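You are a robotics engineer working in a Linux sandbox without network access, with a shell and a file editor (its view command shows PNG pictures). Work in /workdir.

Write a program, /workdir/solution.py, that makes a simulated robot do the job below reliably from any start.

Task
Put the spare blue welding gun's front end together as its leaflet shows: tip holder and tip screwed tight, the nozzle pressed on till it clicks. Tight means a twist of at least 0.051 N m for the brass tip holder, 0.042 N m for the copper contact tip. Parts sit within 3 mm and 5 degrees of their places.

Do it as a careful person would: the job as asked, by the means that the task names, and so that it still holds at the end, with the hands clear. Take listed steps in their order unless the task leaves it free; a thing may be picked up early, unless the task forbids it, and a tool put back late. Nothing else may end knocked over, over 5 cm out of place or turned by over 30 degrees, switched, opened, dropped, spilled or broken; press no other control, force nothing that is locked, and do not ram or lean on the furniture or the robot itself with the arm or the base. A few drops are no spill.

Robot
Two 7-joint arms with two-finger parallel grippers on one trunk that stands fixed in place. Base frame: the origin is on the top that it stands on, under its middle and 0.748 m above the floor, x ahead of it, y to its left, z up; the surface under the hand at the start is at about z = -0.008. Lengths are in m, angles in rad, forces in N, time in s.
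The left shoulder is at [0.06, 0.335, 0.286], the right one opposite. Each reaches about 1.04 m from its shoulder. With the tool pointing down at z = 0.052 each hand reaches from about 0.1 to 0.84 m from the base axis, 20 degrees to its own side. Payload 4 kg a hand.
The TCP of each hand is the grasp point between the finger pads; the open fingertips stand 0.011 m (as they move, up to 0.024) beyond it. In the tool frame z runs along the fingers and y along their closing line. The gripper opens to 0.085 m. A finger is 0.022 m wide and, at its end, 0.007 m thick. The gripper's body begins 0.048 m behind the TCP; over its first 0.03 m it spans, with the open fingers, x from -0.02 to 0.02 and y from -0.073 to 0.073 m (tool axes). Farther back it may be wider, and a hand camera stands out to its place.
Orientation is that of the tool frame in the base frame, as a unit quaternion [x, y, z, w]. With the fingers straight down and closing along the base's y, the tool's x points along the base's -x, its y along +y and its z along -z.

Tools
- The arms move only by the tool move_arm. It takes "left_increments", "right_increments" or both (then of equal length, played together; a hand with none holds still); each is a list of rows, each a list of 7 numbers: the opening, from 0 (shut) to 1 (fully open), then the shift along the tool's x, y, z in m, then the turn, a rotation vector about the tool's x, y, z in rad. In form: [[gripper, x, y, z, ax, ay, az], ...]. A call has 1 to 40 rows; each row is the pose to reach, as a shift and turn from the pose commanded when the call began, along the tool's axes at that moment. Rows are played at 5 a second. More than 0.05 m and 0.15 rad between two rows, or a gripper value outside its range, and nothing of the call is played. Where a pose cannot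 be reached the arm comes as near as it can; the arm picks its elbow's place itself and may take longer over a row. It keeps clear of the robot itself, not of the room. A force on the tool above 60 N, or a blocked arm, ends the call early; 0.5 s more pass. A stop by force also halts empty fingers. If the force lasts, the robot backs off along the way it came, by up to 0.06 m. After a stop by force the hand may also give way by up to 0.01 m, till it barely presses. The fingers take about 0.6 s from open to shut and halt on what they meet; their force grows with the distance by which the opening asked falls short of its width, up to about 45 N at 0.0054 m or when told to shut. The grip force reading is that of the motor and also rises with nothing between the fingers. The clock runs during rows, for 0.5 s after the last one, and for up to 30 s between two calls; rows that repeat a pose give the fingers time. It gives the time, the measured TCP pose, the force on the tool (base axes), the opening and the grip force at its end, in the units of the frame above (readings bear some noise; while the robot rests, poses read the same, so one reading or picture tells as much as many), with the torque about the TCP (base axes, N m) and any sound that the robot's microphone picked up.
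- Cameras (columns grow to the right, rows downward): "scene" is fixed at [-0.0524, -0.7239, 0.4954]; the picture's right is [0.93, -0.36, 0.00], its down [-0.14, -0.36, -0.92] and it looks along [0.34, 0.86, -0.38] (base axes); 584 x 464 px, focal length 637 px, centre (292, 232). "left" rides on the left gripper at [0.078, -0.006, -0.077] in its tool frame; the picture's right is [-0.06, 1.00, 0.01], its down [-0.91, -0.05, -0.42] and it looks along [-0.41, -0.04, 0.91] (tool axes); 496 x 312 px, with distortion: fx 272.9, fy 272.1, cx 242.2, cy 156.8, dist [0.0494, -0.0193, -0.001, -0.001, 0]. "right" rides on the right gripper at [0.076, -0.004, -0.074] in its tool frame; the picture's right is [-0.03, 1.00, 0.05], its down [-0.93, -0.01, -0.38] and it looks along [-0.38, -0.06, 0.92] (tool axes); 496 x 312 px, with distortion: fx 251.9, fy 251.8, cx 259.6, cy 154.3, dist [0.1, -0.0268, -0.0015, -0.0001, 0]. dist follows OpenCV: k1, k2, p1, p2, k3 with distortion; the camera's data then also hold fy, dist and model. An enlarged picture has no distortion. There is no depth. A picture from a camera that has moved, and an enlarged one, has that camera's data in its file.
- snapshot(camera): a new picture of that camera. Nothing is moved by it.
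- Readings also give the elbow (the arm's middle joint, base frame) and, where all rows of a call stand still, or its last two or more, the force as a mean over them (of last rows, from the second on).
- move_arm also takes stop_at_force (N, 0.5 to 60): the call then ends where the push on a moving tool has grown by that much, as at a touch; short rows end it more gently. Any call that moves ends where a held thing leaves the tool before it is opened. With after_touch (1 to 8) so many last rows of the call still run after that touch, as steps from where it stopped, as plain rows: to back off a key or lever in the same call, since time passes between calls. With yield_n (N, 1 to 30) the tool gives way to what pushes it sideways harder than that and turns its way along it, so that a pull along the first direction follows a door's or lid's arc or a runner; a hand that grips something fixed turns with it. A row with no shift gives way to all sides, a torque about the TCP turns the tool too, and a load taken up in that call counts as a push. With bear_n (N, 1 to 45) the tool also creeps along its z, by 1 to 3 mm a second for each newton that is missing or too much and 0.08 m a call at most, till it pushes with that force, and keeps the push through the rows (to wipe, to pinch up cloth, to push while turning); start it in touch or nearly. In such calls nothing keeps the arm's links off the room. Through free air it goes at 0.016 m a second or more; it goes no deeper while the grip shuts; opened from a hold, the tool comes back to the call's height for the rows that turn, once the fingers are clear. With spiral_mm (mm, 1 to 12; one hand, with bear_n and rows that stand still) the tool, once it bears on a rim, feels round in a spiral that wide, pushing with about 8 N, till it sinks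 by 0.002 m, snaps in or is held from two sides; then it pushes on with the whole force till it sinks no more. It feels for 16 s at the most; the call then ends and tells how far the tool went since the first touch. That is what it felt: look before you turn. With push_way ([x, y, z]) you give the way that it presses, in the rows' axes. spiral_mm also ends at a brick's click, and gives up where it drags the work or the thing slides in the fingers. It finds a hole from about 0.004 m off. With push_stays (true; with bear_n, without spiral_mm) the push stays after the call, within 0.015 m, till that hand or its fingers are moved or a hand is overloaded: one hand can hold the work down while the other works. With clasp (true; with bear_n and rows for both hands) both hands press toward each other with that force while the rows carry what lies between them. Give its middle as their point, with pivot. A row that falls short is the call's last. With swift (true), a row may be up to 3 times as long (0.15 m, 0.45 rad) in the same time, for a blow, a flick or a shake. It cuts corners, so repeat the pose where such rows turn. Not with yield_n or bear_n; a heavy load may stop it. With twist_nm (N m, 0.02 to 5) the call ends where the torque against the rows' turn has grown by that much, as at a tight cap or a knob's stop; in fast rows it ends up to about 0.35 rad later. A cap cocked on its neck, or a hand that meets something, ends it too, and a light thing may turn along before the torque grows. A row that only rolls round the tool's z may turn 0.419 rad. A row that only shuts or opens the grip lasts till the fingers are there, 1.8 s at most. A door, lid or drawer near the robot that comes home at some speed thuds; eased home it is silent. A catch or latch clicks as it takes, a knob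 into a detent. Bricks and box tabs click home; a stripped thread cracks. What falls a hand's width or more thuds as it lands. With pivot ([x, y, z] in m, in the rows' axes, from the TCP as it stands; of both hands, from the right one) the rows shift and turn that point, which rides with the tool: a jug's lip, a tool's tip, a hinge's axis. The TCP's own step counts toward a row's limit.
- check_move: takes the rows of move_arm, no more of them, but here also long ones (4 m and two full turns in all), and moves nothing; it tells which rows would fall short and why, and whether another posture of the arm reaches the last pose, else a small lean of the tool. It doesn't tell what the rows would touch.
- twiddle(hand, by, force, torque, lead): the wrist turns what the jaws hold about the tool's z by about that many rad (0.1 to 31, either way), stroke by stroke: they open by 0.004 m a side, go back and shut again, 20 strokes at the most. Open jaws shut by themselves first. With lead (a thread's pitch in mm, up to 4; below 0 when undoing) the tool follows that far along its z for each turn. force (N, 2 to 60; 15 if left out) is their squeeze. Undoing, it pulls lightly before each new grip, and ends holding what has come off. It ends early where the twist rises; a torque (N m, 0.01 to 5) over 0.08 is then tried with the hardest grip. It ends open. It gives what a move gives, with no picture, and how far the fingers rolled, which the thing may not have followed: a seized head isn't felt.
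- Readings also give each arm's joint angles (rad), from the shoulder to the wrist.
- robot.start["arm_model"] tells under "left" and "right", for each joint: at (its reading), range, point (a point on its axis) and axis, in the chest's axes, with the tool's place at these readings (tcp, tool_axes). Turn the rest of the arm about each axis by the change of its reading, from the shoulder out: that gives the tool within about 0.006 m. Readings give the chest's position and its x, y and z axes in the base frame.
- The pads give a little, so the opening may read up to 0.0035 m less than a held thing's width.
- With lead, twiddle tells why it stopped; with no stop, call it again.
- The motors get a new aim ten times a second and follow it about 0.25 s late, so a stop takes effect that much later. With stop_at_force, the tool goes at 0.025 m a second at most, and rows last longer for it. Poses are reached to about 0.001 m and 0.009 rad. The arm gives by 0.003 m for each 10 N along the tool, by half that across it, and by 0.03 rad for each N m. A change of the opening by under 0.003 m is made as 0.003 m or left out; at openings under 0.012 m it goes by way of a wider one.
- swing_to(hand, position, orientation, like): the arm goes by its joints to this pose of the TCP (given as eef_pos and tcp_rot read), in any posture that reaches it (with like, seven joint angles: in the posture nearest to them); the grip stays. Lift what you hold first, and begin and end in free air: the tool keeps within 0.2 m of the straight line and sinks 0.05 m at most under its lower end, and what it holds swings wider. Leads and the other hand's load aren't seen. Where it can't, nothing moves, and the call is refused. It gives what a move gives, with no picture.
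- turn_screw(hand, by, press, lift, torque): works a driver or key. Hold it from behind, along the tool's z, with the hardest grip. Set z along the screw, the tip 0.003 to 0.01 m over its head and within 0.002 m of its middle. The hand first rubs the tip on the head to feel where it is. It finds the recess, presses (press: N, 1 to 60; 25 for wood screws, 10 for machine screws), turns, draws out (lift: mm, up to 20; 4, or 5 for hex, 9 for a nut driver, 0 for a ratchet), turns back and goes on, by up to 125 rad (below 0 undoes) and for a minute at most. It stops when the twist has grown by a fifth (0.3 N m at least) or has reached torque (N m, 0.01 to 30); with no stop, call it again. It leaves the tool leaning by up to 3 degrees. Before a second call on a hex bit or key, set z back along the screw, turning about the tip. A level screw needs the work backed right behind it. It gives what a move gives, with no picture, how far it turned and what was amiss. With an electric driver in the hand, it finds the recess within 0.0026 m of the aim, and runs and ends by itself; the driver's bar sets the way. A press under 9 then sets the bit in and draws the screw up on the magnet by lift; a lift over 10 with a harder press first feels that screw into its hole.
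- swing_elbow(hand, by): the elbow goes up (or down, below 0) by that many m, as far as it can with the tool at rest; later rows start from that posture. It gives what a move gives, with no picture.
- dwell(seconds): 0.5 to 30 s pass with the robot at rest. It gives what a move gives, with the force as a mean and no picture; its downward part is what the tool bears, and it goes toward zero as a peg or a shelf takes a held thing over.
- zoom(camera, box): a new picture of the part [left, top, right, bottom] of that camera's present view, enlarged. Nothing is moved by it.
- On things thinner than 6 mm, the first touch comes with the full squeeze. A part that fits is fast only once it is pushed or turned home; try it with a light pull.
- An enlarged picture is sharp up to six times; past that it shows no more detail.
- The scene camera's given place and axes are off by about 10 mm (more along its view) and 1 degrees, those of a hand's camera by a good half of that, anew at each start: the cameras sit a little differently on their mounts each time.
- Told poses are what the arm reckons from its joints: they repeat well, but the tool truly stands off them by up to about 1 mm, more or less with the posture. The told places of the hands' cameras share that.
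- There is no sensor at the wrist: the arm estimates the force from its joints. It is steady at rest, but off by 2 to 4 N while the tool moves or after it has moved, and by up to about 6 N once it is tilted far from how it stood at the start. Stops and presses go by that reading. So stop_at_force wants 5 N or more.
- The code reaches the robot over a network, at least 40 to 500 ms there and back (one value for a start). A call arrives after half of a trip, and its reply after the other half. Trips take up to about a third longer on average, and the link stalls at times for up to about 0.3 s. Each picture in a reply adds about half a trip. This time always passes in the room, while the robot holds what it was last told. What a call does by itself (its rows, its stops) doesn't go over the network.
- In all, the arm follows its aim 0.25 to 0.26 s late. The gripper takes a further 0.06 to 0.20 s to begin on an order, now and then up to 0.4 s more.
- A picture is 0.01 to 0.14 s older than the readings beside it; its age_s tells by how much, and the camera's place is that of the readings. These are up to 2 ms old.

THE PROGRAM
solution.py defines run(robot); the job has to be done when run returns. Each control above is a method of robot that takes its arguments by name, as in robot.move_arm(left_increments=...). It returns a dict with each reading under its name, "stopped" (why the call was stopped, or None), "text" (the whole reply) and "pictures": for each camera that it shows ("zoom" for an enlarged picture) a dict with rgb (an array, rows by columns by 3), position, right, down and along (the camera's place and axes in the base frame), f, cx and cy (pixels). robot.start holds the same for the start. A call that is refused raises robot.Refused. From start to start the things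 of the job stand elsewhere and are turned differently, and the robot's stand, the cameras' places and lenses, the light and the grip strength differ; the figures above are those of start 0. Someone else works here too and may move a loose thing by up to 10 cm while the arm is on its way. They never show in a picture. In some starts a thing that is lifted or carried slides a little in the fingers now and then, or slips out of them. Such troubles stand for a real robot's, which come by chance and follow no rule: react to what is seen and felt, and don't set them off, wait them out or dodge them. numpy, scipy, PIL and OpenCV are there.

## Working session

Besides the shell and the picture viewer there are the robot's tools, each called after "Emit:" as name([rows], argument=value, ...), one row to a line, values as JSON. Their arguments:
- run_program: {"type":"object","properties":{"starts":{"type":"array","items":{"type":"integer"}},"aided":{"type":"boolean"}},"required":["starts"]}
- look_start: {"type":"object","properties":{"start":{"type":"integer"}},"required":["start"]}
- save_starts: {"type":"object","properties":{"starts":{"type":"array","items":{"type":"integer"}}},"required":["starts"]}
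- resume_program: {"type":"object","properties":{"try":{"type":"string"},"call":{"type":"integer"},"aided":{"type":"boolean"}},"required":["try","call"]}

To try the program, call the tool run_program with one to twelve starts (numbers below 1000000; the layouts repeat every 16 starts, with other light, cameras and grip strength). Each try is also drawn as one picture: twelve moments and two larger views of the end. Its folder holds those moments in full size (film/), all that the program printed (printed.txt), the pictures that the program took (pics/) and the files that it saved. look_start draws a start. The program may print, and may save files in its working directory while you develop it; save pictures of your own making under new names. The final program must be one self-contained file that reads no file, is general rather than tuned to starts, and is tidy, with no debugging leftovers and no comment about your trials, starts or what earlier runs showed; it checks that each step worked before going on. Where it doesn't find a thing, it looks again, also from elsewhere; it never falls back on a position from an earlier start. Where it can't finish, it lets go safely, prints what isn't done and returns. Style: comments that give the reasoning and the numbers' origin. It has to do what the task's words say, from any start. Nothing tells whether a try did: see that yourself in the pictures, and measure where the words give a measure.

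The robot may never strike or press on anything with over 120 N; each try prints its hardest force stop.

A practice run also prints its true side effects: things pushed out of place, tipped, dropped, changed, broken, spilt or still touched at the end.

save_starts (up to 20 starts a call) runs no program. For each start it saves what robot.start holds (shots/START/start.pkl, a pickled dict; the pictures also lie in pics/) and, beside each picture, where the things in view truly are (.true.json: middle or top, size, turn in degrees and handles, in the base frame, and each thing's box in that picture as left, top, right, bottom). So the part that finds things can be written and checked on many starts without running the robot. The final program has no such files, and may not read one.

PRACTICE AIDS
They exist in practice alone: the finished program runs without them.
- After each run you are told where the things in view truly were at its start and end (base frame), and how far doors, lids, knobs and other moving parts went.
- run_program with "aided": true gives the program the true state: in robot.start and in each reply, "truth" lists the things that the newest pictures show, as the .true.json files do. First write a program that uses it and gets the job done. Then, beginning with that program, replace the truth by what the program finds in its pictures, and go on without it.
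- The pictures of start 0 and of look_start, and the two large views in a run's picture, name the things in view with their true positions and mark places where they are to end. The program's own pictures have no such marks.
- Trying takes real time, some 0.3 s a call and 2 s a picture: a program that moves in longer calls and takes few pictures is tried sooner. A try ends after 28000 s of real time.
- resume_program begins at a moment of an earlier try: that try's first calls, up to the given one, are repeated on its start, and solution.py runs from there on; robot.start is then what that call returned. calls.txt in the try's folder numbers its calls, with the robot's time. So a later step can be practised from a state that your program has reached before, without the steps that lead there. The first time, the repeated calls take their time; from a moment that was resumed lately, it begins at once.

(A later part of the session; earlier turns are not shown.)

```bash
cd /workdir && cat src/p1_base.py src/p2_kit.py
```

```text
"""Assemble the front end of the spare blue welding gun.

1. Each hand's camera is calibrated on its own finger pads.
2. The gun is found by its blue handle, and its neck is measured: that gives the bench's height and the kit's size.
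3. The bench is surveyed from above, for the loose parts and for whatever stands in the way.
4. In the leaflet's order, each part is measured, gripped, threaded onto the neck, screwed or pressed
   home, and then looked at. A part that has been moved, or has slipped away, is searched for afresh.

All parts are turned bodies, so one method finds them all: their outline is laid on the edges in
pictures from several places. Lengths are in m unless marked as mm, angles in rad.
"""
import itertools
from dataclasses import dataclass, replace
from functools import cached_property

import cv2
import numpy as np
from scipy import ndimage
from scipy.spatial import ConvexHull, cKDTree
from scipy.spatial.transform import Rotation

MM = 1e-3
AHEAD, _, UP = np.eye(3)


class Trouble(Exception):
    """A step did not work out; the text says what was seen or felt."""


class Lost(Trouble):
    """The part isn't where it was taken to be; place is where to look for it first."""

    def __init__(self, text, place):
        super().__init__(text)
        self.place = place


# ---------------------------------------------------------------- geometry

def unit(v):
    return v / np.maximum(np.linalg.norm(v, axis=-1, keepdims=True), 1e-12)


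def turn(vector):
    return Rotation.from_rotvec(vector).as_matrix()


def turn_vector(matrix):
    return Rotation.from_matrix(matrix).as_rotvec()


def heading(angle):
    """Level unit vector(s) at this azimuth."""
    angle = np.asarray(angle, float)
    return np.stack([np.cos(angle), np.sin(angle), 0 * angle], -1)


def azimuth_of(v):
    return np.arctan2(v[1], v[0])


def angle_between(a, b):
    return np.arccos(np.clip(unit(a) @ unit(b), -1, 1))


def frame_round(axis):
    """Some right-handed frame whose z is the axis."""
    x = unit(np.cross([0, 1.0, 0] if abs(axis[2]) > 0.9 else UP, axis))
    return np.c_[x, np.cross(axis, x), axis]


def axes_near(axis, reach, step):
    """The axis tilted by up to reach to all sides."""
    return turn(grid(span(reach, step), span(reach, step), [0]) @ frame_round(axis).T) @ axis


def tool_frame(azimuth, lean=0.0):
    """Fingers down, the camera's side toward azimuth; lean > 0 lifts that side."""
    return turn(UP * azimuth) @ turn([0, -lean, 0]) @ np.diag([1.0, -1.0, -1.0])


def grid(*ranges):
    """All combinations of the given values, one per row."""
    return np.stack(np.meshgrid(*ranges, indexing='ij'), -1).reshape(-1, len(ranges)).astype(float)


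def span(reach, step):
    """Values from -reach to reach that include zero."""
    count = int(round(reach / step))
    return np.arange(-count, count + 1) * step


def sample(image, uv):
    """Bilinear look-up at any array of pixel places; zero outside the image."""
    flat = np.nan_to_num(np.asarray(uv, np.float32).reshape(-1, 2), nan=-9.0)
    rows = np.vstack([flat, np.zeros((-len(flat) % 1024 or 1024, 2), np.float32)])
    values = cv2.remap(image, rows.reshape(-1, 1024, 2), None, cv2.INTER_LINEAR)
    return values.reshape(-1, *image.shape[2:])[:len(flat)].reshape(*np.shape(uv)[:-1], *image.shape[2:])


@dataclass(frozen=True)
class Pose:
    """Where a turned part is: the middle of its lower end, and its axis from there."""
    foot: np.ndarray
    axis: np.ndarray

    def at(self, height):
        return self.foot + self.axis * height

    def seen_from(self, position, rotation):
        return Pose((self.foot - position) @ rotation, self.axis @ rotation)

    def carried_by(self, position, rotation):
        return Pose(position + rotation @ self.foot, rotation @ self.axis)


class Solid:
    """A turned body, given by (radius, height) corners of its outside and of its bore."""

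    def __init__(self, outer, bore=(), scale=MM):
        self.outer = np.array(outer, float) * scale
        self.bore = np.array(bore, float).reshape(-1, 2) * scale
        self.radius = self.outer[:, 0].max()
        self.height = self.outer[-1, 1]
        self.tilt_step = min(0.15, 5 * MM / self.height)    # for searches; it moves its ends by 2.5 mm at most

    def scaled(self, factor):
        return type(self)(self.outer, self.bore, factor)

    def radius_at(self, height):
        return np.interp(height, self.outer[:, 1], self.outer[:, 0], left=0, right=0)

    def _hides(self, points, eye):
        steps = np.r_[np.arange(0.3, 4, 0.3), np.arange(4, 60, 1.5)] * MM
        ray = points[:, None] + steps[None, :, None] * unit(eye - points)[:, None]
        r, z, skin = np.hypot(ray[..., 0], ray[..., 1]), ray[..., 2], 0.03 * MM
        inside = (r < self.radius_at(z) - skin) & (z > self.outer[0, 1] + skin) & (z < self.height - skin)
        if len(self.bore):
            inside &= r > np.interp(z, self.bore[:, 1], self.bore[:, 0], left=0, right=0) + skin
        return inside.any(1)

    def outline(self, eye, step=0.6 * MM):
        """Points and tangents of the rims and flanks that an eye sees, all in the body's frame."""
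        points, tangents = [], []
        for corners in (self.outer, self.bore):
            ways = unit(np.diff(corners, axis=0))
            for k, (r, z) in enumerate(corners):
                out = heading(np.linspace(0, 2 * np.pi, int(2 * np.pi * r / step) + 1, endpoint=False))
                if 0 < k < len(ways) and ways[k - 1] @ ways[k] > 0.97:
                    # A gentle bend makes an edge only where it is seen at a slant.
                    out = out[np.abs(out @ unit(eye - UP * z)) < 0.6]
                points.append(out * r + UP * z)
                tangents.append(np.cross(UP, out))
        for (r0, z0), (r1, z1) in zip(self.outer, self.outer[1:]):
            slope = (r1 - r0) / max(z1 - z0, 1e-9)
            graze = (r0 + slope * (eye[2] - z0)) / max(np.hypot(*eye[:2]), 1e-9)
            if z1 - z0 > 1.6 * MM and abs(graze) < 1:
                rise = np.arange(step / 2, z1 - z0, step)[:, None]
                for out in heading(azimuth_of(eye) + np.array([-1, 1]) * np.arccos(graze)):
                    points.append(out * (r0 + slope * rise) + UP * (z0 + rise))
                    tangents.append(np.tile(out * slope + UP, (len(rise), 1)))
        points, tangents = np.vstack(points), np.vstack(tangents)
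        shown = ~self._hides(points, eye)
        return points[shown], tangents[shown]

    def placed_outline(self, pose, eye):
        frame = frame_round(pose.axis)
        points, tangents = self.outline((eye - pose.foot) @ frame)
        return pose.foot + points @ frame.T, tangents @ frame.T

    def wall(self, pose):
        """Points in the middle of the wall: from any side, the picture shows the body's colour there."""
        heights = np.linspace(0.25, 0.95, 5) * self.height
        inner = np.interp(heights, self.bore[:, 1], self.bore[:, 0]) if len(self.bore) else 0
        radii = (self.radius_at(heights) + inner) / 2
        points = radii[:, None, None] * heading(np.arange(12) * np.pi / 6) + heights[:, None, None] * UP
        return pose.foot + points.reshape(-1, 3) @ frame_round(pose.axis).T

    def crown(self, pose):
        """Points on the side of a ring that faces up."""
        if pose.axis[2] < 0.7:
            return pose.at(np.linspace(0.15, 0.85, 24)[:, None] * self.height) + UP * self.radius
        circle = heading(np.arange(24) * np.pi / 12) @ frame_round(pose.axis).T
        return pose.at(self.height) + circle * (self.outer[-1, 0] + self.bore[-1, 0]) / 2

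    def middle_height(self, rise):
        """How high its middle is when it rests on a floor and its axis has this upward part."""
        return (self.outer[:, 0] * np.sqrt(max(1 - rise ** 2, 0)) - (self.outer[:, 1] - self.height / 2) * rise).max()

    @cached_property
    def templates(self):
        """Outline points and tangents for eyes over +x, every 5 degrees from the axis.

        Each has 64 points, spread evenly as that eye sees them and sorted round the middle.
        """
        table = []
        for angle in np.radians(np.arange(2.5, 180, 5)):
            middle, facing = UP * self.height / 2, turn([0, angle, 0])
            points, tangents = self.outline(middle + 0.3 * facing[:, 2])
            flat = (points - middle) @ facing[:, :2]
            gaps = np.where(np.linalg.norm(tangents @ facing[:, :2], axis=1) > 0.3, np.inf, 0)
            picked = []
            for _ in range(64):
                picked.append(gaps.argmax())
                gaps = np.minimum(gaps, np.linalg.norm(flat - flat[picked[-1]], axis=1))
            picked.sort(key=lambda index: azimuth_of(flat[index]))
            table.append((points[picked], tangents[picked]))
        return np.array(table, np.float32)


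class Coil(Solid):
    """A tube wound from six turns of wire."""

    @cached_property
    def turns(self):
        """A solid with a rim along each turn and along each groove between them."""
        heights, grooves = np.linspace(0, self.height, 13), np.resize([0.5 * MM, 0], 13)
        return Solid(np.c_[self.radius - grooves, heights], np.c_[self.bore[0, 0] + grooves, heights], 1.0)


# ---------------------------------------------------------------- pictures

def alignment(field, uv, normals):
    """For each pixel place in a field of edge directions: about 1 on an edge with that normal, 0 on none, -1 across one."""
    values, nx, ny = sample(field, uv), normals[..., 0], normals[..., 1]
    return np.clip(values[..., 0] * (nx * nx - ny * ny) + values[..., 1] * 2 * nx * ny, -1, 1)


class View:
    """An undistorted picture with its camera's pose."""

    def __init__(self, picture, position, rotation, grey):
        self.rgb, self.grey = picture['rgb'], grey
        self.f, self.centre = picture['f'], np.array([picture['cx'], picture['cy']]) - 0.5
        self.size = np.array(self.rgb.shape[1::-1])
        self.position, self.rotation = position, rotation
        self._fields = {}

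    def cut(self, row):
        self.rgb = self.rgb[:int(row)]
        self.size[1] = len(self.rgb)

    @cached_property
    def tints(self):
        """Lightness, redness and yellowness: logarithms, against the grey of the finger pads."""
        logs = np.log(cv2.GaussianBlur(self.rgb.astype(np.float32), (0, 0), 1.0) / self.grey + 0.08)
        return (logs @ np.array([[1 / 3, 1 / 3, 1 / 3], [1, -1, 0], [0, 1, -1]]).T).astype(np.float32)

    @cached_property
    def slopes(self):
        """Gradients of brightness and two colour differences, in units of the picture's grain."""
        mix = np.array([[1 / 3, 1 / 3, 1 / 3], [1, -1, 0], [0.5, 0.5, -1]], np.float32)
        image = cv2.GaussianBlur(self.rgb.astype(np.float32) @ mix.T, (0, 0), 1.0)
        gx, gy = cv2.Sobel(image, -1, 1, 0) / 8, cv2.Sobel(image, -1, 0, 1) / 8
        fine = gx - cv2.GaussianBlur(gx, (0, 0), 3.0)
        grain = np.maximum(1.48 * np.median(np.abs(fine), axis=(0, 1)), [0.35, 0.2, 0.2]).astype(np.float32)
        return gx / grain, gy / grain

    def edge_field(self, blur):
        """Edge direction as a doubled angle; its length nears 1 on any edge well over the grain."""
        blur = max(0.5, round(2 * blur) / 2)
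        if blur not in self._fields:
            gx, gy = self.slopes
            xx, yy, xy = (cv2.GaussianBlur((a * b).sum(2), (0, 0), 0.6) for a, b in ((gx, gx), (gy, gy), (gx, gy)))
            # Dividing by the strongest edge nearby keeps the ridge of a glaring edge as thin as any other.
            level = cv2.dilate(xx + yy, np.ones((5, 5), np.uint8)) + 30
            field = cv2.GaussianBlur(np.dstack([xx - yy, 2 * xy]) / level[..., None], (0, 0), blur)
            self._fields[blur] = field * np.float32(np.hypot(1.1, blur) / 1.1)
        return self._fields[blur]

    def stripe_field(self, period):
        """The same for stripes that many pixels apart. It fills a striped patch, and soft shadows don't show in it."""
        period = round(period)
        if ('stripes', period) not in self._fields:
            image = np.log(self.rgb.mean(2, np.float32) + 10)
            band = cv2.GaussianBlur(image, (0, 0), 0.1 * period) - cv2.GaussianBlur(image, (0, 0), 0.2 * period)
            gx, gy = cv2.Sobel(band, -1, 1, 0) * period, cv2.Sobel(band, -1, 0, 1) * period
            xx, yy, xy = (cv2.GaussianBlur(a * b, (0, 0), 0.27 * period) for a, b in ((gx, gx), (gy, gy), (gx, gy)))
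            self._fields['stripes', period] = np.dstack([xx - yy, 2 * xy]) / (xx + yy + 0.12)[..., None]
        return self._fields['stripes', period]

    def project(self, points):
        seen = (points - self.position) @ self.rotation
        return self.centre + self.f * seen[..., :2] / np.maximum(seen[..., 2:], 1e-3)

    def shows(self, points, margin=0.0):
        uv = self.project(points)
        return ((uv > margin) & (uv < self.size - 1 - margin)).all(-1)

    def rays(self, uv):
        uv = np.asarray(uv, float)
        return np.concatenate([(uv - self.centre) / self.f, np.ones_like(uv[..., :1])], -1) @ self.rotation.T

    def on_level(self, uv, z):
        """Where the rays of these pixels meet the level plane at z."""
        rays = self.rays(uv)
        return self.position + rays * ((z - self.position[2]) / np.minimum(rays[..., 2], -1e-3))[..., None]

    def pixels_per_metre(self, point):
        return self.f / max((point - self.position) @ self.rotation[:, 2], 0.02)

    def normals(self, points, tangents):
        along = unit(self.project(points + 1e-4 * tangents) - self.project(points))
        return np.stack([-along[..., 1], along[..., 0]], -1)

    def agreement(self, uv, normals, blur):
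        return alignment(self.edge_field(blur), uv, normals)

    def nearest_edges(self, uv, normals, reach):
        """Distance along each normal to the likeliest edge within about reach pixels, and its weight."""
        steps = np.arange(-np.ceil(reach) - 1, np.ceil(reach) + 1.1, 0.5)
        places = uv[:, None] + steps[None, :, None] * normals[:, None]
        gx, gy = (sample(slope, places) for slope in self.slopes)
        nx, ny = normals[:, None, :1], normals[:, None, 1:]
        across = np.linalg.norm(gx * nx + gy * ny, axis=2)
        along = np.linalg.norm(gy * nx - gx * ny, axis=2)
        middle = across[:, 2:-2]
        peak = (middle >= across[:, 1:-3]) & (middle > across[:, 3:-1])
        peak &= (middle > 4) & (middle > 1.5 * along[:, 2:-2])
        merit = peak * np.sqrt(middle) * np.exp(-(steps[2:-2] / reach) ** 2)
        row, best = np.arange(len(uv)), merit.argmax(1) + 2
        before, top, after = (across[row, best + k] for k in (-2, 0, 2))
        offset = steps[best] + np.clip(0.5 * (after - before) / np.maximum(2 * top - before - after, 1e-6), -0.5, 0.5)
        return offset, peak.any(1) * np.minimum(top / 15, 1)


def in_all(views, points, margin):
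    return np.all([view.shows(points, margin) for view in views], 0)


def outline_scores(solid, view, feet, axes, slack):
    """How well the picture's edges follow the solid at many poses at once; slack is in m.

    Some rims are always faint or hidden, so a thing in plain view scores 0.35 to 0.7 rather than 1, and a
    half hidden one about half of that. Chance fits on clutter reach 0.3, bare bench gives 0. Hence the limits
    used: about 0.33 to believe in a thing, about 0.15 to find it again where it is expected.
    """
    pixels = view.pixels_per_metre(feet.mean(0))
    scores = template_scores(solid, view, feet, axes, view.edge_field(slack * pixels))
    # A coil's ragged sides make a poorer outline than its shadow does, so its turns count too where they can be seen.
    if isinstance(solid, Coil) and pixels * solid.height > 30:
        scores = 0.6 * scores + 0.4 * template_scores(solid.turns, view, feet, axes, view.stripe_field(pixels * solid.height / 6))
    return scores


def template_scores(solid, view, feet, axes, field):
    axes = np.broadcast_to(axes, feet.shape)
    toward = unit(view.position - feet - axes * solid.height / 2)
    side = unit(np.cross(axes, toward))
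    frames = (np.stack([np.cross(side, axes), side, axes], 1) @ view.rotation).astype(np.float32)
    origins = ((feet - view.position) @ view.rotation).astype(np.float32)
    bins = np.minimum(np.degrees(np.arccos(np.clip((toward * axes).sum(1), -1, 1))) // 5, 35).astype(int)
    scores = []
    for k in range(0, len(feet), 2000):
        batch = slice(k, k + 2000)
        points = solid.templates[bins[batch], 0] @ frames[batch] + origins[batch, None]
        tangents = solid.templates[bins[batch], 1] @ frames[batch]
        flat = points[..., :2] / np.maximum(points[..., 2:], 1e-3)
        along = unit(tangents[..., :2] - flat * tangents[..., 2:])
        normals = np.stack([-along[..., 1], along[..., 0]], -1)
        sectors = alignment(field, view.centre + view.f * flat, normals).reshape(-1, 8, 8).mean(2)
        # A thing that is there has edges all round; a chance fit has them on one or two sides.
        scores.append(sectors.mean(1) - 0.5 * sectors.std(1))
    return np.concatenate(scores)


def best_pose(solid, views, middles, axes, slack):
    """Of all these middles with all these axes, the pose whose outline fits the views best, and its score."""
    axes, middles = np.repeat(axes, len(middles), 0), np.tile(middles, (len(axes), 1))
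    feet = middles - axes * solid.height / 2
    scores = np.mean([outline_scores(solid, view, feet, axes, slack) for view in views], 0)
    best = scores.argmax()
    return Pose(feet[best], axes[best]), float(scores[best])


def peaks(places, scores, apart, count):
    """Indices of the highest scores whose places lie that far apart."""
    scores, picked = np.array(scores, float), []
    while len(picked) < count and len(scores) and scores.max() > -np.inf:
        picked.append(scores.argmax())
        scores[np.linalg.norm((places - places[picked[-1]])[:, :2], axis=1) < apart] = -np.inf
    return picked


def fit_edges(outline_of, views, spread, reaches):
    """Robust least squares of a model's outline on the pictures' edges.

    outline_of(x, view) gives the outline's points and tangents for parameters x, and a function that
    moves these points by a small change of x. x starts at zero and is held there as loosely as spread
    says. reaches (m) are the search widths of the rounds. Gives x and the share of the outline that
    lies on edges.
    """
    spread = np.array(spread, float)
    x = np.zeros(len(spread))
    for reach in reaches:
        stiffness, pull, supports = np.eye(len(x)), -x / spread, []
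        for view in views:
            points, tangents, moved = outline_of(x, view)
            uv, normals = view.project(points), view.normals(points, tangents)
            pixels = max(reach * view.pixels_per_metre(points.mean(0)), 1.5)
            offset, weight = view.nearest_edges(uv, normals, pixels)
            shown = max(view.shows(points, 2).sum(), len(points) / 5)
            supports.append(np.sum((weight > 0) & (np.abs(offset) < 0.6 * pixels)) / shown)
            # Neighbouring points err alike, so ten of them count as one measurement good to a pixel.
            weight = 0.1 * weight / (1 + (3 * offset / pixels) ** 2) * 10 / pixels
            rates = np.array([((view.project(moved(step)) - uv) * normals).sum(1) * 1e3
                              for step in np.diag(spread) * 1e-3])
            stiffness += (rates * weight) @ rates.T
            pull += (rates * weight) @ offset
        x = x + np.linalg.solve(stiffness, pull) * spread
    return x, float(np.mean(supports))


FINE = np.array([1.0, 0.7, 0.5, 0.35, 0.25, 0.2, 0.2]) * MM


def fit_solid(solid, views, pose, shift=(3 * MM,) * 3, tilt=1e-6, size=1e-6, above=-1.0, flanks=True):
    """Refine a pose on the edges. Gives the pose, the size factor and the share of outline found.

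    shift, tilt and size say how free each is. Only the outline above that height on the solid counts,
    and without flanks only its rims.
    """
    sideways = frame_round(pose.axis)[:, :2]

    def pose_of(x):
        axis = turn(sideways @ x[3:5]) @ pose.axis
        return Pose(pose.at(solid.height / 2) + x[:3] - axis * solid.height / 2 * (1 + x[5]), axis)

    def outline_of(x, view):
        points, tangents = solid.scaled(1 + x[5]).placed_outline(pose_of(x), view.position)
        counted = ((points - pose_of(x).foot) @ pose.axis > above) & (flanks | (np.abs(tangents @ pose.axis) < 0.5))
        points, tangents = points[counted], tangents[counted]
        arms = points - pose.at(solid.height / 2) - x[:3]
        return points, tangents, lambda d: points + d[:3] + np.cross(sideways @ d[3:5], arms) + d[5] * arms

    x, support = fit_edges(outline_of, views, [*shift, tilt, tilt, size], FINE)
    return pose_of(x), 1 + x[5], support


# ---------------------------------------------------------------- the kit
# Profiles are in mm, measured in enlarged pictures. The whole kit comes a few percent larger or
# smaller; that one factor is measured on the gun's neck. Heights on the gun count from its flange.

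NECK = Solid([(12.43, -4), (12.43, 0), (5.92, 0), (5.92, 38.8), (4.7, 40.3), (3.93, 40.3), (3.93, 47.4), (3, 49)])
FLANGE_HEIGHT = 115.4 * MM
BOARD_SIDE, BOARD_HEIGHT, PLATE_HEIGHT = 150 * MM, 14 * MM, 5 * MM
PEG, MIDDLE_PEG, PEG_PITCH = Solid([(5, 0), (5, 6)]), Solid([(3.4, 0), (3.4, 6)]), 50 * MM


def ring(outer, bore, height):
    return Solid([(outer - 0.4, 0), (outer, 0.4), (outer, height - 0.4), (outer - 0.4, height)],
                 [(bore + 0.8, 0), (bore, 0.8), (bore, height - 0.8), (bore + 0.8, height)])


@dataclass(frozen=True, eq=False)
class Part:
    name: str
    solid: Solid
    colour: tuple          # ranges of its lightness, redness and yellowness; see View.tints
    seat: float            # height of its foot on the gun when it is home
    flank: tuple           # the straight stretch of its side that the pads may hold
    keep: float = -9.0     # the pads stay above this height on it, clear of its collar and of the gun
    widest: tuple = ()     # a stretch that the pads may hold in any way, just to move it
    proud: float = 0.0     # how much higher than home it rests before it is screwed or pressed
    reversible: bool = False
    coiled: bool = False
    ceramic: bool = False
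    polished: bool = False
    clicks: bool = False
    sunk: float = 0.0      # how deep it stands in the board
    pitch: float = 0.0     # of its thread, mm
    torque: float = 0.0    # to tighten it with, N m

    def scaled(self, factor):
        mm = factor * MM
        return replace(self, solid=self.solid.scaled(factor), seat=self.seat * mm, proud=self.proud * mm,
                       flank=tuple(h * mm for h in self.flank), widest=tuple(h * mm for h in self.widest),
                       keep=self.keep * mm, sunk=self.sunk * mm)

    def floor(self, pose):
        """The height of what it rests on in this pose."""
        return skin(self.solid, pose)[:, 2].min() + self.sunk * (pose.axis[2] > 0.7)


# In the leaflet's order. The torques are twice the least that counts as tight, as the arm only
# estimates them; the holder gets the higher one, so that tightening the tip doesn't move it.
KIT = (
    Part('heat shield', ring(13.5, 6.4, 14), ((-1.3, 0.6), (-0.07, 0.05), (-0.16, 0.05)),
         seat=0, flank=(0.5, 13.5), reversible=True),
    Part('insulator', ring(9.5, 6.4, 12), ((-1.2, 0.6), (0.65, 1.4), (-0.25, 0.55)),
         seat=14, flank=(0.5, 11.5), reversible=True),
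    Part('spring', Coil([(8.7, 0), (8.7, 13)], [(6.8, 0), (6.8, 13)]), ((-0.5, 0.9), (-0.04, 0.15), (-0.1, 0.17)),
         seat=26, flank=(0.5, 12.5), reversible=True, coiled=True),
    Part('tip holder', Solid([(9.5, 0), (9.5, 3.5), (9, 4), (6.4, 4), (6.4, 27), (5.45, 28)],
                             [(5, 0), (4.2, 0.8), (3.3, 27.3), (3.95, 28)]), ((-0.8, 1.7), (0, 0.38), (0.42, 1.8)),
         seat=40.5, flank=(5, 26.5), keep=6.5, widest=(0, 3.5), proud=5.2, pitch=1.25, torque=0.11),
    Part('diffuser', ring(9.7, 7, 20), ((0.7, 2), (-0.05, 0.05), (-0.1, 0.07)),
         seat=44.5, flank=(0.5, 19.5), reversible=True, ceramic=True),
    Part('contact tip', Solid([(2.2, 0), (3, 0.8), (3, 7), (5, 7), (5, 25.7), (2.8, 31)]),
         ((-1.1, 1.2), (0.42, 1.1), (0.3, 2)),
         seat=61.4, flank=(8, 25.5), keep=8, widest=(7, 25.5), proud=3.7, sunk=7, pitch=1.0, torque=0.085),
    Part('nozzle', Solid([(12.5, 0), (12.5, 58.5), (9.25, 81)], [(10, 0), (10, 58), (7.25, 81)]),
         ((-0.9, 1.8), (-0.06, 0.38), (-0.12, 0.7)),
         seat=14, flank=(22, 58), keep=18, widest=(0.5, 40), proud=14.6, polished=True, clicks=True),
)


def stacked(base, part, height):
    """The outside of base with a part slipped over it, its foot at that height."""
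    low, high = height + part.sunk, height + part.solid.height
    own = part.solid.outer[part.solid.outer[:, 1] >= part.sunk - 1e-6] + [0, height]
    corners = [base.outer[base.outer[:, 1] < low - 0.05 * MM], [[base.radius_at(low - 0.05 * MM), low]], own]
    if base.height > high + 0.5 * MM:
        corners += [[[base.radius_at(high + 0.05 * MM), high]], base.outer[base.outer[:, 1] > high + 0.05 * MM]]
        bore = base.bore
    else:
        bore = part.solid.bore[-2:] + [0, height]
    corners = np.vstack(corners)
    return Solid(corners[corners[:, 0] > 0], bore, 1.0)
```

```bash
cd /workdir && cat dev/ed.py dev/chk.sh dev/lg.sh; cat dev/dbg.py
```

```text
def sub(f,a,b,n=1):
    f='/workdir/src/'+f; import glob; f=glob.glob(f+'*')[0]; s=open(f).read()
    assert s.count(a)>=1,(f,a[:60]); assert n==0 or s.count(a)==n,(f,a[:60],s.count(a))
    open(f,'w').write(s.replace(a,b))
def between(f,a,b,new):
    """replace from a up to (not incl.) b"""
    import glob; f=glob.glob('/workdir/src/'+f+'*')[0]; s=open(f).read()
    i=s.index(a); j=s.index(b,i+1) if b else len(s)
    open(f,'w').write(s[:i]+new+s[j:])
#!/bin/bash
# chk.sh RUN : leaning, drift, tight routes, stops
cd /workdir
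for f in runs/$1_*/log.txt; do grep -m1 -H "leant\|hardest press" $f | cut -c6-230; grep -H "TIGHT ROUTE\|REFUSED\|out of reach" $f | cut -c6-200; 
grep "DRIFT" $f | python3 -c "
import sys,re
L=[(float(re.search(r'DRIFT.: \(([\d.]+), ([\d.]+)',l).group(2)),float(re.search(r'DRIFT.: \(([\d.]+)',l).group(1)),l) for l in sys.stdin if re.search(r'DRIFT.: \(([\d.]+), ([\d.]+)',l)]
if L: print('$f'[5:17],'drifts',len(L),'max',max(x[1] for x in L),'lowest elbow',min(L)[0],' '.join(max(L,key=lambda x:x[1])[2].split()[:5]))"
done
#!/bin/bash
# lg.sh RUN [from to] : condensed log
grep -v "zoom\|views_round\|look_down\|travel<\|calibrate" /workdir/runs/$1*/log.txt -h | sed "s/{'stop_at_force': 10.0}/G/; s/move_ //; s/<fit//; s/<put_on_neck//; s/<drive_home//" | cut -c1-${W:-200} | sed -n "${2:-1},${3:-999}p"

# ---- dev only
import pickle, sys, time
np.set_printoptions(suppress=True,linewidth=170,precision=4)
TRUTH={}; NPIC=[0]; LOG=open('log.txt','w')
def note(*a):
    print('  #',*[round(float(x),4) if isinstance(x,(float,np.floating)) else x for x in a],file=LOG,flush=True)
_look=Hand.look
def _look2(self,target,reach,**k):
    v=_look(self,target,reach,**k); NPIC[0]+=1; v.n=NPIC[0]
    pickle.dump(dict(rgb=v.rgb,f=v.f,cx=v.centre[0]+.5,cy=v.centre[1]+.5,position=v.position,rotation=v.rotation,grey=v.grey,tool=self.pose,width=self.width,hand=self.name,told=self.told_mount,mount=self.mount,target=target,truth=dict(TRUTH),who=sys._getframe(1).f_code.co_name),open(f'v{v.n:03d}.pkl','wb'))
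    return v
Hand.look=_look2
class Spy:
    def __init__(s,r): s.r=r; s.start=r.start; s.Refused=r.Refused; s.n=0; s.note(r.start)
    def note(s,o):
        for t in o.get('truth') or []:
            TRUTH[t['name'].split()[-1]]=dict(t,n=s.n); TRUTH[t['name']+str(np.round(t['centre'][:2],2))]=t
    def __getattr__(s,k):
        def f(**kw):
            s.n+=1
            try: o=getattr(s.r,k)(**kw)
            except s.r.Refused as e: print(s.n,k,'REFUSED',e,file=LOG,flush=True); raise
            s.note(o)
            h=kw.get('hand') or kw.get('camera') or ('left' if 'left_increments' in kw else 'right')
            fr=sys._getframe(1); who=[]
            while fr and len(who)<2:
                if fr.f_code.co_name not in('call','move','swing','look','_look2'): who.append(fr.f_code.co_name)
                fr=fr.f_back
            who='<'.join(who)
            x={a:b for a,b in kw.items() if a not in('left_increments','right_increments','hand','camera','like','orientation','position','box','push_way')}
            extra={a:b for a,b in o.items() if not a.startswith(('left_','right_','chest','stopped')) and a not in('text','truth','pictures','time') and b is not None and 'joints allow' not in a}
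            if 'time' in o and h in HANDS:
                H=HANDS[h]; q=H.posture(np.array(o[h+'_eef_pos']),Rotation.from_quat(o[h+'_tcp_rot']).as_matrix(),-1)
                d=9 if q is None else np.linalg.norm(H.forward(q)[2][3]-o[h+'_elbow'])
                if d>.06: extra['DRIFT']=(round(float(d),2),o[h+'_elbow'][2],o[h+'_joint angles'])
            if 'time' in o: print(s.n,o['time'],k[:5],h[0],who,x or '',[round(c*1e3,1) for c in o[h+'_eef_pos']],'F',o[h+'_force'],'w',round(o[h+'_width']*1e3,1),(o['stopped'] or '')[:75],str(extra or '')[:200],file=LOG,flush=True)
            else: print(s.n,k,h[0],who,'v%d'%(NPIC[0]+1) if k=='zoom' else o['text'][:150],file=LOG,flush=True)
            return o
        return f

def truth_gap(part,pose):
    t=TRUTH.get(part.name.split()[-1])
    return '' if t is None else f"gap {((pose.at(part.solid.height/2)-t['centre'])*1e3).round(1)} tilt {t['tilt']}"
_run=run
def run(robot):
    t0=time.process_time()
    try: _run(Spy(robot))
    finally: print('cpu',round(time.process_time()-t0),'pics',NPIC[0])
_pg=plan_grasp; NPG=[0]
def plan_grasp(arms,part,pose,hands,settled=None):
    B=arms.bench; NPG[0]+=1; sl=lambda s: s and (s.top,s.azimuth,s.half); parts=list(B.setbacks)
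    pickle.dump(dict(neck=B.neck.foot,scale=B.scale,back=B.backward,places={parts.index(p):(q.foot,q.axis) for p,q in B.places.items()},board=sl(B.board),plate=sl(B.plate),clutter=B.clutter,seen=B.seen,
        stack=(B.stack.outer,B.stack.bore),part=parts.index(part),pose=(pose.foot,pose.axis),hands=[h.name for h in hands],mounts={h.name:h.mount for h in hands},settled=settled),open(f'g{NPG[0]:02d}.pkl','wb'))
    t=time.process_time(); g=_pg(arms,part,pose,hands,settled); note('plan',NPG[0],g is not None,time.process_time()-t); return g
def hold_gap(hand):
    part,held=hand.load; t=TRUTH.get(part.name.split()[-1])
    return '' if t is None else f"toolgap {((held.at(part.solid.height/2)-(t['centre']-hand.pose[0])@hand.pose[1])*1e3).round(1)} tilt {t['tilt']}"

HANDS={}; _hi=Hand.__init__
def _hi2(self,link,name): _hi(self,link,name); HANDS[name]=self
Hand.__init__=_hi2
```

```bash
cd /workdir && cat src/p3_hand.py 
```

```text
# ---------------------------------------------------------------- the hands
FULL_OPENING = 85 * MM
WRIST = 0.31    # from the TCP back to the joint that bends the wrist


def fingertip(width):
    """How far the fingertips stand beyond the TCP: they swing on 57 mm links, 24 mm out at the most."""
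    return 24.2 * MM - 57.2 * MM + np.sqrt((57.2 * MM) ** 2 - (width / 2 - 5.75 * MM) ** 2)


def pad_outline(width):
    """The pads' straight edges that face the hand's camera, in the tool frame.

    The corners (mm from the inner face and from the fingertip) were measured in enlarged pictures:
    the grey flank's four sides, then the rubber's end and its far side.
    """
    flank = [(11.7, 1.53, -38.1), (11.44, 1.58, -3.8), (11.44, 6.64, -3.8), (11.7, 6.59, -38.1)]
    edges = [(flank[k - 1], flank[k], 24 if k % 2 else 12) for k in range(4)]
    edges += [((11.42, 0.02, -0.56), (-10.44, 0.02, -0.72), 16), ((-10.42, 0.02, -4), (-10.16, -0.03, -38.2), 24)]
    points = np.vstack([a + np.linspace(0.12, 0.88, n)[:, None] * np.subtract(b, a) for a, b, n in edges])
    points = points * MM + [0, width / 2, fingertip(width)]
    tangents = np.vstack([np.tile(unit(np.subtract(b, a)), (n, 1)) for a, b, n in edges])
    return np.vstack([points, points * [1, -1, 1]]), np.vstack([tangents, tangents * [1, -1, 1]])


def told_camera(picture):
    left, _, right = np.linalg.svd(np.c_[picture['right'], picture['down'], picture['along']])
    return np.array(picture['position']), left @ right


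class Link:
    """The robot, its latest readings, and the sounds that it has picked up."""

    def __init__(self, robot):
        self.robot, self.readings, self.sounds = robot, robot.start, ''

    def call(self, control, **arguments):
        try:
            self.readings = getattr(self.robot, control)(**arguments)
        except self.robot.Refused as refusal:
            raise Trouble(f'{control} was refused: {refusal}') from None
        self.sounds += str(self.readings.get('heard') or '')
        return self.readings


class Hand:
    """One arm with its gripper and camera."""

    def __init__(self, link, name):
        self.link, self.name = link, name
        start = link.robot.start
        model, chest = start['arm_model'][name], np.array(start['chest axes'])
        self.rest, self.limits = np.array(model['at']), np.array(model['range'])
        self.joint_points = start['chest position'] + np.array(model['point']) @ chest
        self.joint_axes = unit(np.array(model['axis']) @ chest)
        self.rest_pose = (start['chest position'] + np.array(model['tcp']) @ chest,
                          (np.array(model['tool_axes']) @ chest).T)
        self.shoulder, self.denied = self.joint_points[1], []    # denied: poses that the arm failed to get to
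        self.opening, self.aim, self.load, self.grey = self.width, self.pose, None, np.ones(3)
        self.lens = start['pictures'].get(name) or link.robot.snapshot(camera=name)['pictures'][name]
        position, rotation = self.pose
        eye, axes = told_camera(self.lens)
        self.told_mount = self.mount = ((eye - position) @ rotation, rotation.T @ axes)

    def reading(self, key):
        return np.array(self.link.readings[f'{self.name}_{key}'], float)

    @property
    def pose(self):
        return self.reading('eef_pos'), Rotation.from_quat(self.reading('tcp_rot')).as_matrix()

    @property
    def width(self):
        return float(self.reading('width'))

    # -- kinematics

    def forward(self, joints):
        """The TCP's pose at these joint angles, and each joint's point and axis."""
        rotation, shift, points, axes = np.eye(3), np.zeros(3), [], []
        turns = turn(self.joint_axes * (joints - self.rest)[:, None])
        for point, axis, joint_turn in zip(self.joint_points, self.joint_axes, turns):
            points.append(rotation @ point + shift)
            axes.append(rotation @ axis)
            shift = shift + rotation @ (point - joint_turn @ point)
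            rotation = rotation @ joint_turn
        return rotation @ self.rest_pose[0] + shift, rotation @ self.rest_pose[1], np.array(points), np.array(axes)

    def posture(self, position, rotation, margin=0.08, near=None):
        """Joint angles for a pose with the elbow straight up, or None where a joint nears its limit.

        Always taking this posture keeps the elbow off the bench, and makes the arm's own error,
        which changes with the posture, the same when it looks at a place and when it works there.
        near: the angles that the arm comes from. The last joint then stops short of its limit and
        leaves the tool a little rolled; driven on against that limit, the arm would drop its elbow.
        """
        joints = near
        if near is None:
            wrist = position - WRIST * rotation[:, 2] - self.shoulder
            joints = np.array([azimuth_of(wrist) * self.joint_axes[0, 2], 0.4, 0, 1.7, 0, 1.0, 0])
            _, now, _, axes = self.forward(joints)
            joints[6] = np.arctan2(np.cross(now[:, 0], rotation[:, 0]) @ axes[6], now[:, 0] @ rotation[:, 0])
        for _ in range(30):
            place, now, points, axes = self.forward(joints)
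            error = np.r_[position - place, 0.3 * turn_vector(rotation @ now.T)]
            if np.abs(error).max() < 0.2 * MM:
                if near is not None:
                    joints = np.r_[joints[:6], np.clip(joints[6], *0.98 * self.limits[6])]
                joints = (joints + np.pi) % (2 * np.pi) - np.pi
                inside = (joints > self.limits[:, 0] + margin) & (joints < self.limits[:, 1] - margin)
                return joints if inside.all() else None
            rates = np.r_[np.cross(axes, place - points).T, 0.3 * axes.T]
            rates[:, 2] = 0
            step = rates.T @ np.linalg.solve(rates @ rates.T + 1e-4 * np.eye(6), error)
            joints = joints + step / max(1, 2 * np.abs(step).max())
        return None

    def boxes(self, width, between=0.0):
        """The hand's bulk in the tool frame, one box a row: x and y limits, front z, and the room wished.

        From the fingertips back: pads, their backing, inner links, knuckles, outer links, palm, the
        gripper's base, the box opposite the camera, the camera and the wrist (mm, from pictures).
        Every box runs back to the wrist joint, so it also covers the way in along the fingers.
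        between is the width that stays free between the pads as they close.
        """
        half, inner, (x, y, z) = width / 2 / MM, between / 2 / MM, self.mount[0] / MM
        fingers = [(-11, 11, *sorted((side * inner, side * (half + thick))), front, wish)
                   for thick, front, wish in ((7, 24.2, 3), (13, 18, 4)) for side in (-1, 1)]
        even = [(20, half + 22, -6, 8), (14, half + 32, -14, 10), (20, half + 42, -27, 12), (21, 73, -42, 12),
                (40, 40, -96, 15)]
        odd = [(-54, 0, -35, 35, -78, 15), (0, x + 24, y - 20, y + 20, z + 3, 15), (-50, 80, -50, 50, -130, 20)]
        return np.array(fingers + [(-a, a, -b, b, front, wish) for a, b, front, wish in even] + odd) * MM

    # -- motion

    def rows_to(self, position, rotation, step, hold):
        here, axes = self.aim
        change = np.r_[(position - here) @ axes, turn_vector(axes.T @ rotation)]
        count = max(1, np.linalg.norm(change[:3]) / step, np.linalg.norm(change[3:]) / 0.13)
        count = min(int(np.ceil(count)), 40 - hold)
        grip = float(np.clip(self.opening / FULL_OPENING, 0, 1))
        return [[grip, *(change * min(k / count, 1)).tolist()] for k in range(1, count + hold + 1)]

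    def move(self, position=None, rotation=None, opening=None, step=25 * MM, hold=1, **options):
        """Go in a straight line. Rows count from the commanded pose, so that is what is kept track of."""
        position = self.aim[0] if position is None else np.array(position, float)
        rotation = self.aim[1] if rotation is None else rotation
        if opening is not None:
            self.opening = opening
        rows = self.rows_to(position, rotation, step, hold)
        reply = self.link.call('move_arm', **{f'{self.name}_increments': rows}, **options)
        strayed = np.linalg.norm(self.pose[0] - position) > 5 * MM
        self.aim = self.pose if reply['stopped'] or strayed or 'bear_n' in options else (position, rotation)
        self.check_load()
        return reply

    def stages(self, first, last):
        """Postures that lead from the first to the last, so near each other that the tool goes almost straight.

        A plain swing would bulge far ahead, toward the wall; these are drawn back to where its ends are.
        """
        def front(joints):
            place, axes = self.forward(joints)[:2]
            return place[0] + max(-WRIST * axes[0, 2], 0)

        stages = np.linspace(first, last, int(np.abs(last - first)[:6].max() / 0.75) + 2)
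        # Nearer than 0.45 m the hand would not get past its own shoulder.
        limit = max(front(first), front(last), 0.45)
        for joints in stages[1:-1]:
            place, axes = self.forward(joints)[:2]
            drawn = self.posture(place - AHEAD * max(front(joints) - limit, 0), axes, 0.0, joints)
            if drawn is not None and np.abs(drawn - joints).max() < 1.2:
                joints[:] = drawn
        return stages

    def swing(self, goal):
        """Go by the joints to these angles."""
        for joints in self.stages(self.reading('joint angles'), goal)[1:]:
            place, axes = self.forward(joints)[:2]
            reply = self.link.call('swing_to', hand=self.name, position=place.tolist(), like=joints.tolist(),
                                   orientation=Rotation.from_matrix(axes).as_quat().tolist())
            self.aim = self.pose if reply['stopped'] else (place, axes)
            self.check_load()
            if np.linalg.norm(self.pose[0] - place) > 10 * MM:
                raise Trouble('the arm was stopped on its way')

    def check_load(self):
        if self.load and self.width < self.opening + 1.2 * MM:
            self.load = None
            raise Lost('it slipped out of the fingers', self.pose[0])

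    # -- camera

    def camera_at(self, position, rotation):
        return position + rotation @ self.mount[0], rotation @ self.mount[1]

    def stand_off(self, target, rotation, distance, row=-0.2):
        """The TCP position from which the camera sees target, a little off its axis, away from the fingers."""
        eye, axes = self.camera_at(np.zeros(3), rotation)
        return target - eye - distance * axes @ unit(np.array([0, row, 1.0]))

    def look(self, target, reach, fingers=True):
        """A picture that shows at least reach (m) all round target, as far as the lens allows.

        Without fingers it is cut off where they begin.
        """
        eye, axes = self.camera_at(*self.pose)
        seen, size = (target - eye) @ axes, np.array(self.lens['rgb'].shape[1::-1], float)
        half = size / 2 * np.clip(2 * reach * self.lens['f'] / seen[2] / size[1], 1 / 6, 1)
        middle = np.array([self.lens['cx'], self.lens['cy']]) + self.lens['f'] * seen[:2] / seen[2]
        middle = np.clip(middle, half, size - half)
        box = [*(middle - half).tolist(), *(middle + half).tolist()]
        picture = self.link.robot.zoom(camera=self.name, box=box)['pictures']['zoom']
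        eye, axes = told_camera(picture)
        rotation = axes @ self.told_mount[1].T
        position = eye - rotation @ self.told_mount[0]
        view = View(picture, *self.camera_at(position, rotation), self.grey)
        if not fingers:
            view.cut(view.project(position + pad_outline(self.width)[0] @ rotation.T)[:, 1].min() - 0.025 * view.f)
        return view

    def calibrate(self):
        """Find the camera's true seat, and its colour cast, from its view of the grey finger pads.

        The told seat is off by a centimetre or two, but the parts have under a millimetre of play.
        Tells whether the pads' outline was found.
        """
        views = {}
        for width, reach in ((20 * MM, 30 * MM), (50 * MM, 34 * MM), (FULL_OPENING, 50 * MM)):
            self.move(opening=width, hold=5)
            views[self.look(self.pose[0] + self.pose[1] @ [0.005, 0, 0.005], reach)] = self.width
        mount, support = fit_mount(views, self.told_mount)
        if support > 0.7:
            view, width = next(iter(views.items()))
            self.mount = view.position, view.rotation = mount
            flanks = grid([11 * MM], np.array([-1, 1]) * (width / 2 + 4 * MM), np.arange(-8, 18) * MM)
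            self.grey = np.median(sample(view.rgb.astype(np.float32), view.project(flanks[view.shows(flanks)])), 0)
        return support > 0.7


def fit_mount(views, told):
    """The camera's pose in the tool frame that lays the pads' outline on these views (view: opening)."""
    eye, axes = told
    for shifts, blur in ((grid(span(30, 1.5), span(24, 1), span(48, 2)), 2.5),
                         (grid(span(5, 0.5), span(1, 0.25), span(10, 0.5)), 1.0)):
        eyes, total = eye + shifts * MM, 0
        for view, width in views.items():
            view.position, view.rotation = eye, axes
            points, tangents = (a[::4] for a in pad_outline(width))
            uv = view.project(points + (eye - eyes)[:, None])
            total = total + view.agreement(uv, view.normals(points, tangents), blur).mean(1)
        eye = eyes[total.argmax()]
    for view in views:
        view.position = eye

    def outline_of(x, view):
        points, tangents = (a @ turn(x[3:]).T for a in pad_outline(views[view]))
        return points + x[:3], tangents, lambda d: points + x[:3] + d[:3] + np.cross(d[3:], points)

    x, support = fit_edges(outline_of, views, [5 * MM] * 3 + [0.03] * 3, FINE)
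    return ((eye - x[:3]) @ turn(x[3:]), turn(x[3:]).T @ axes), support
```

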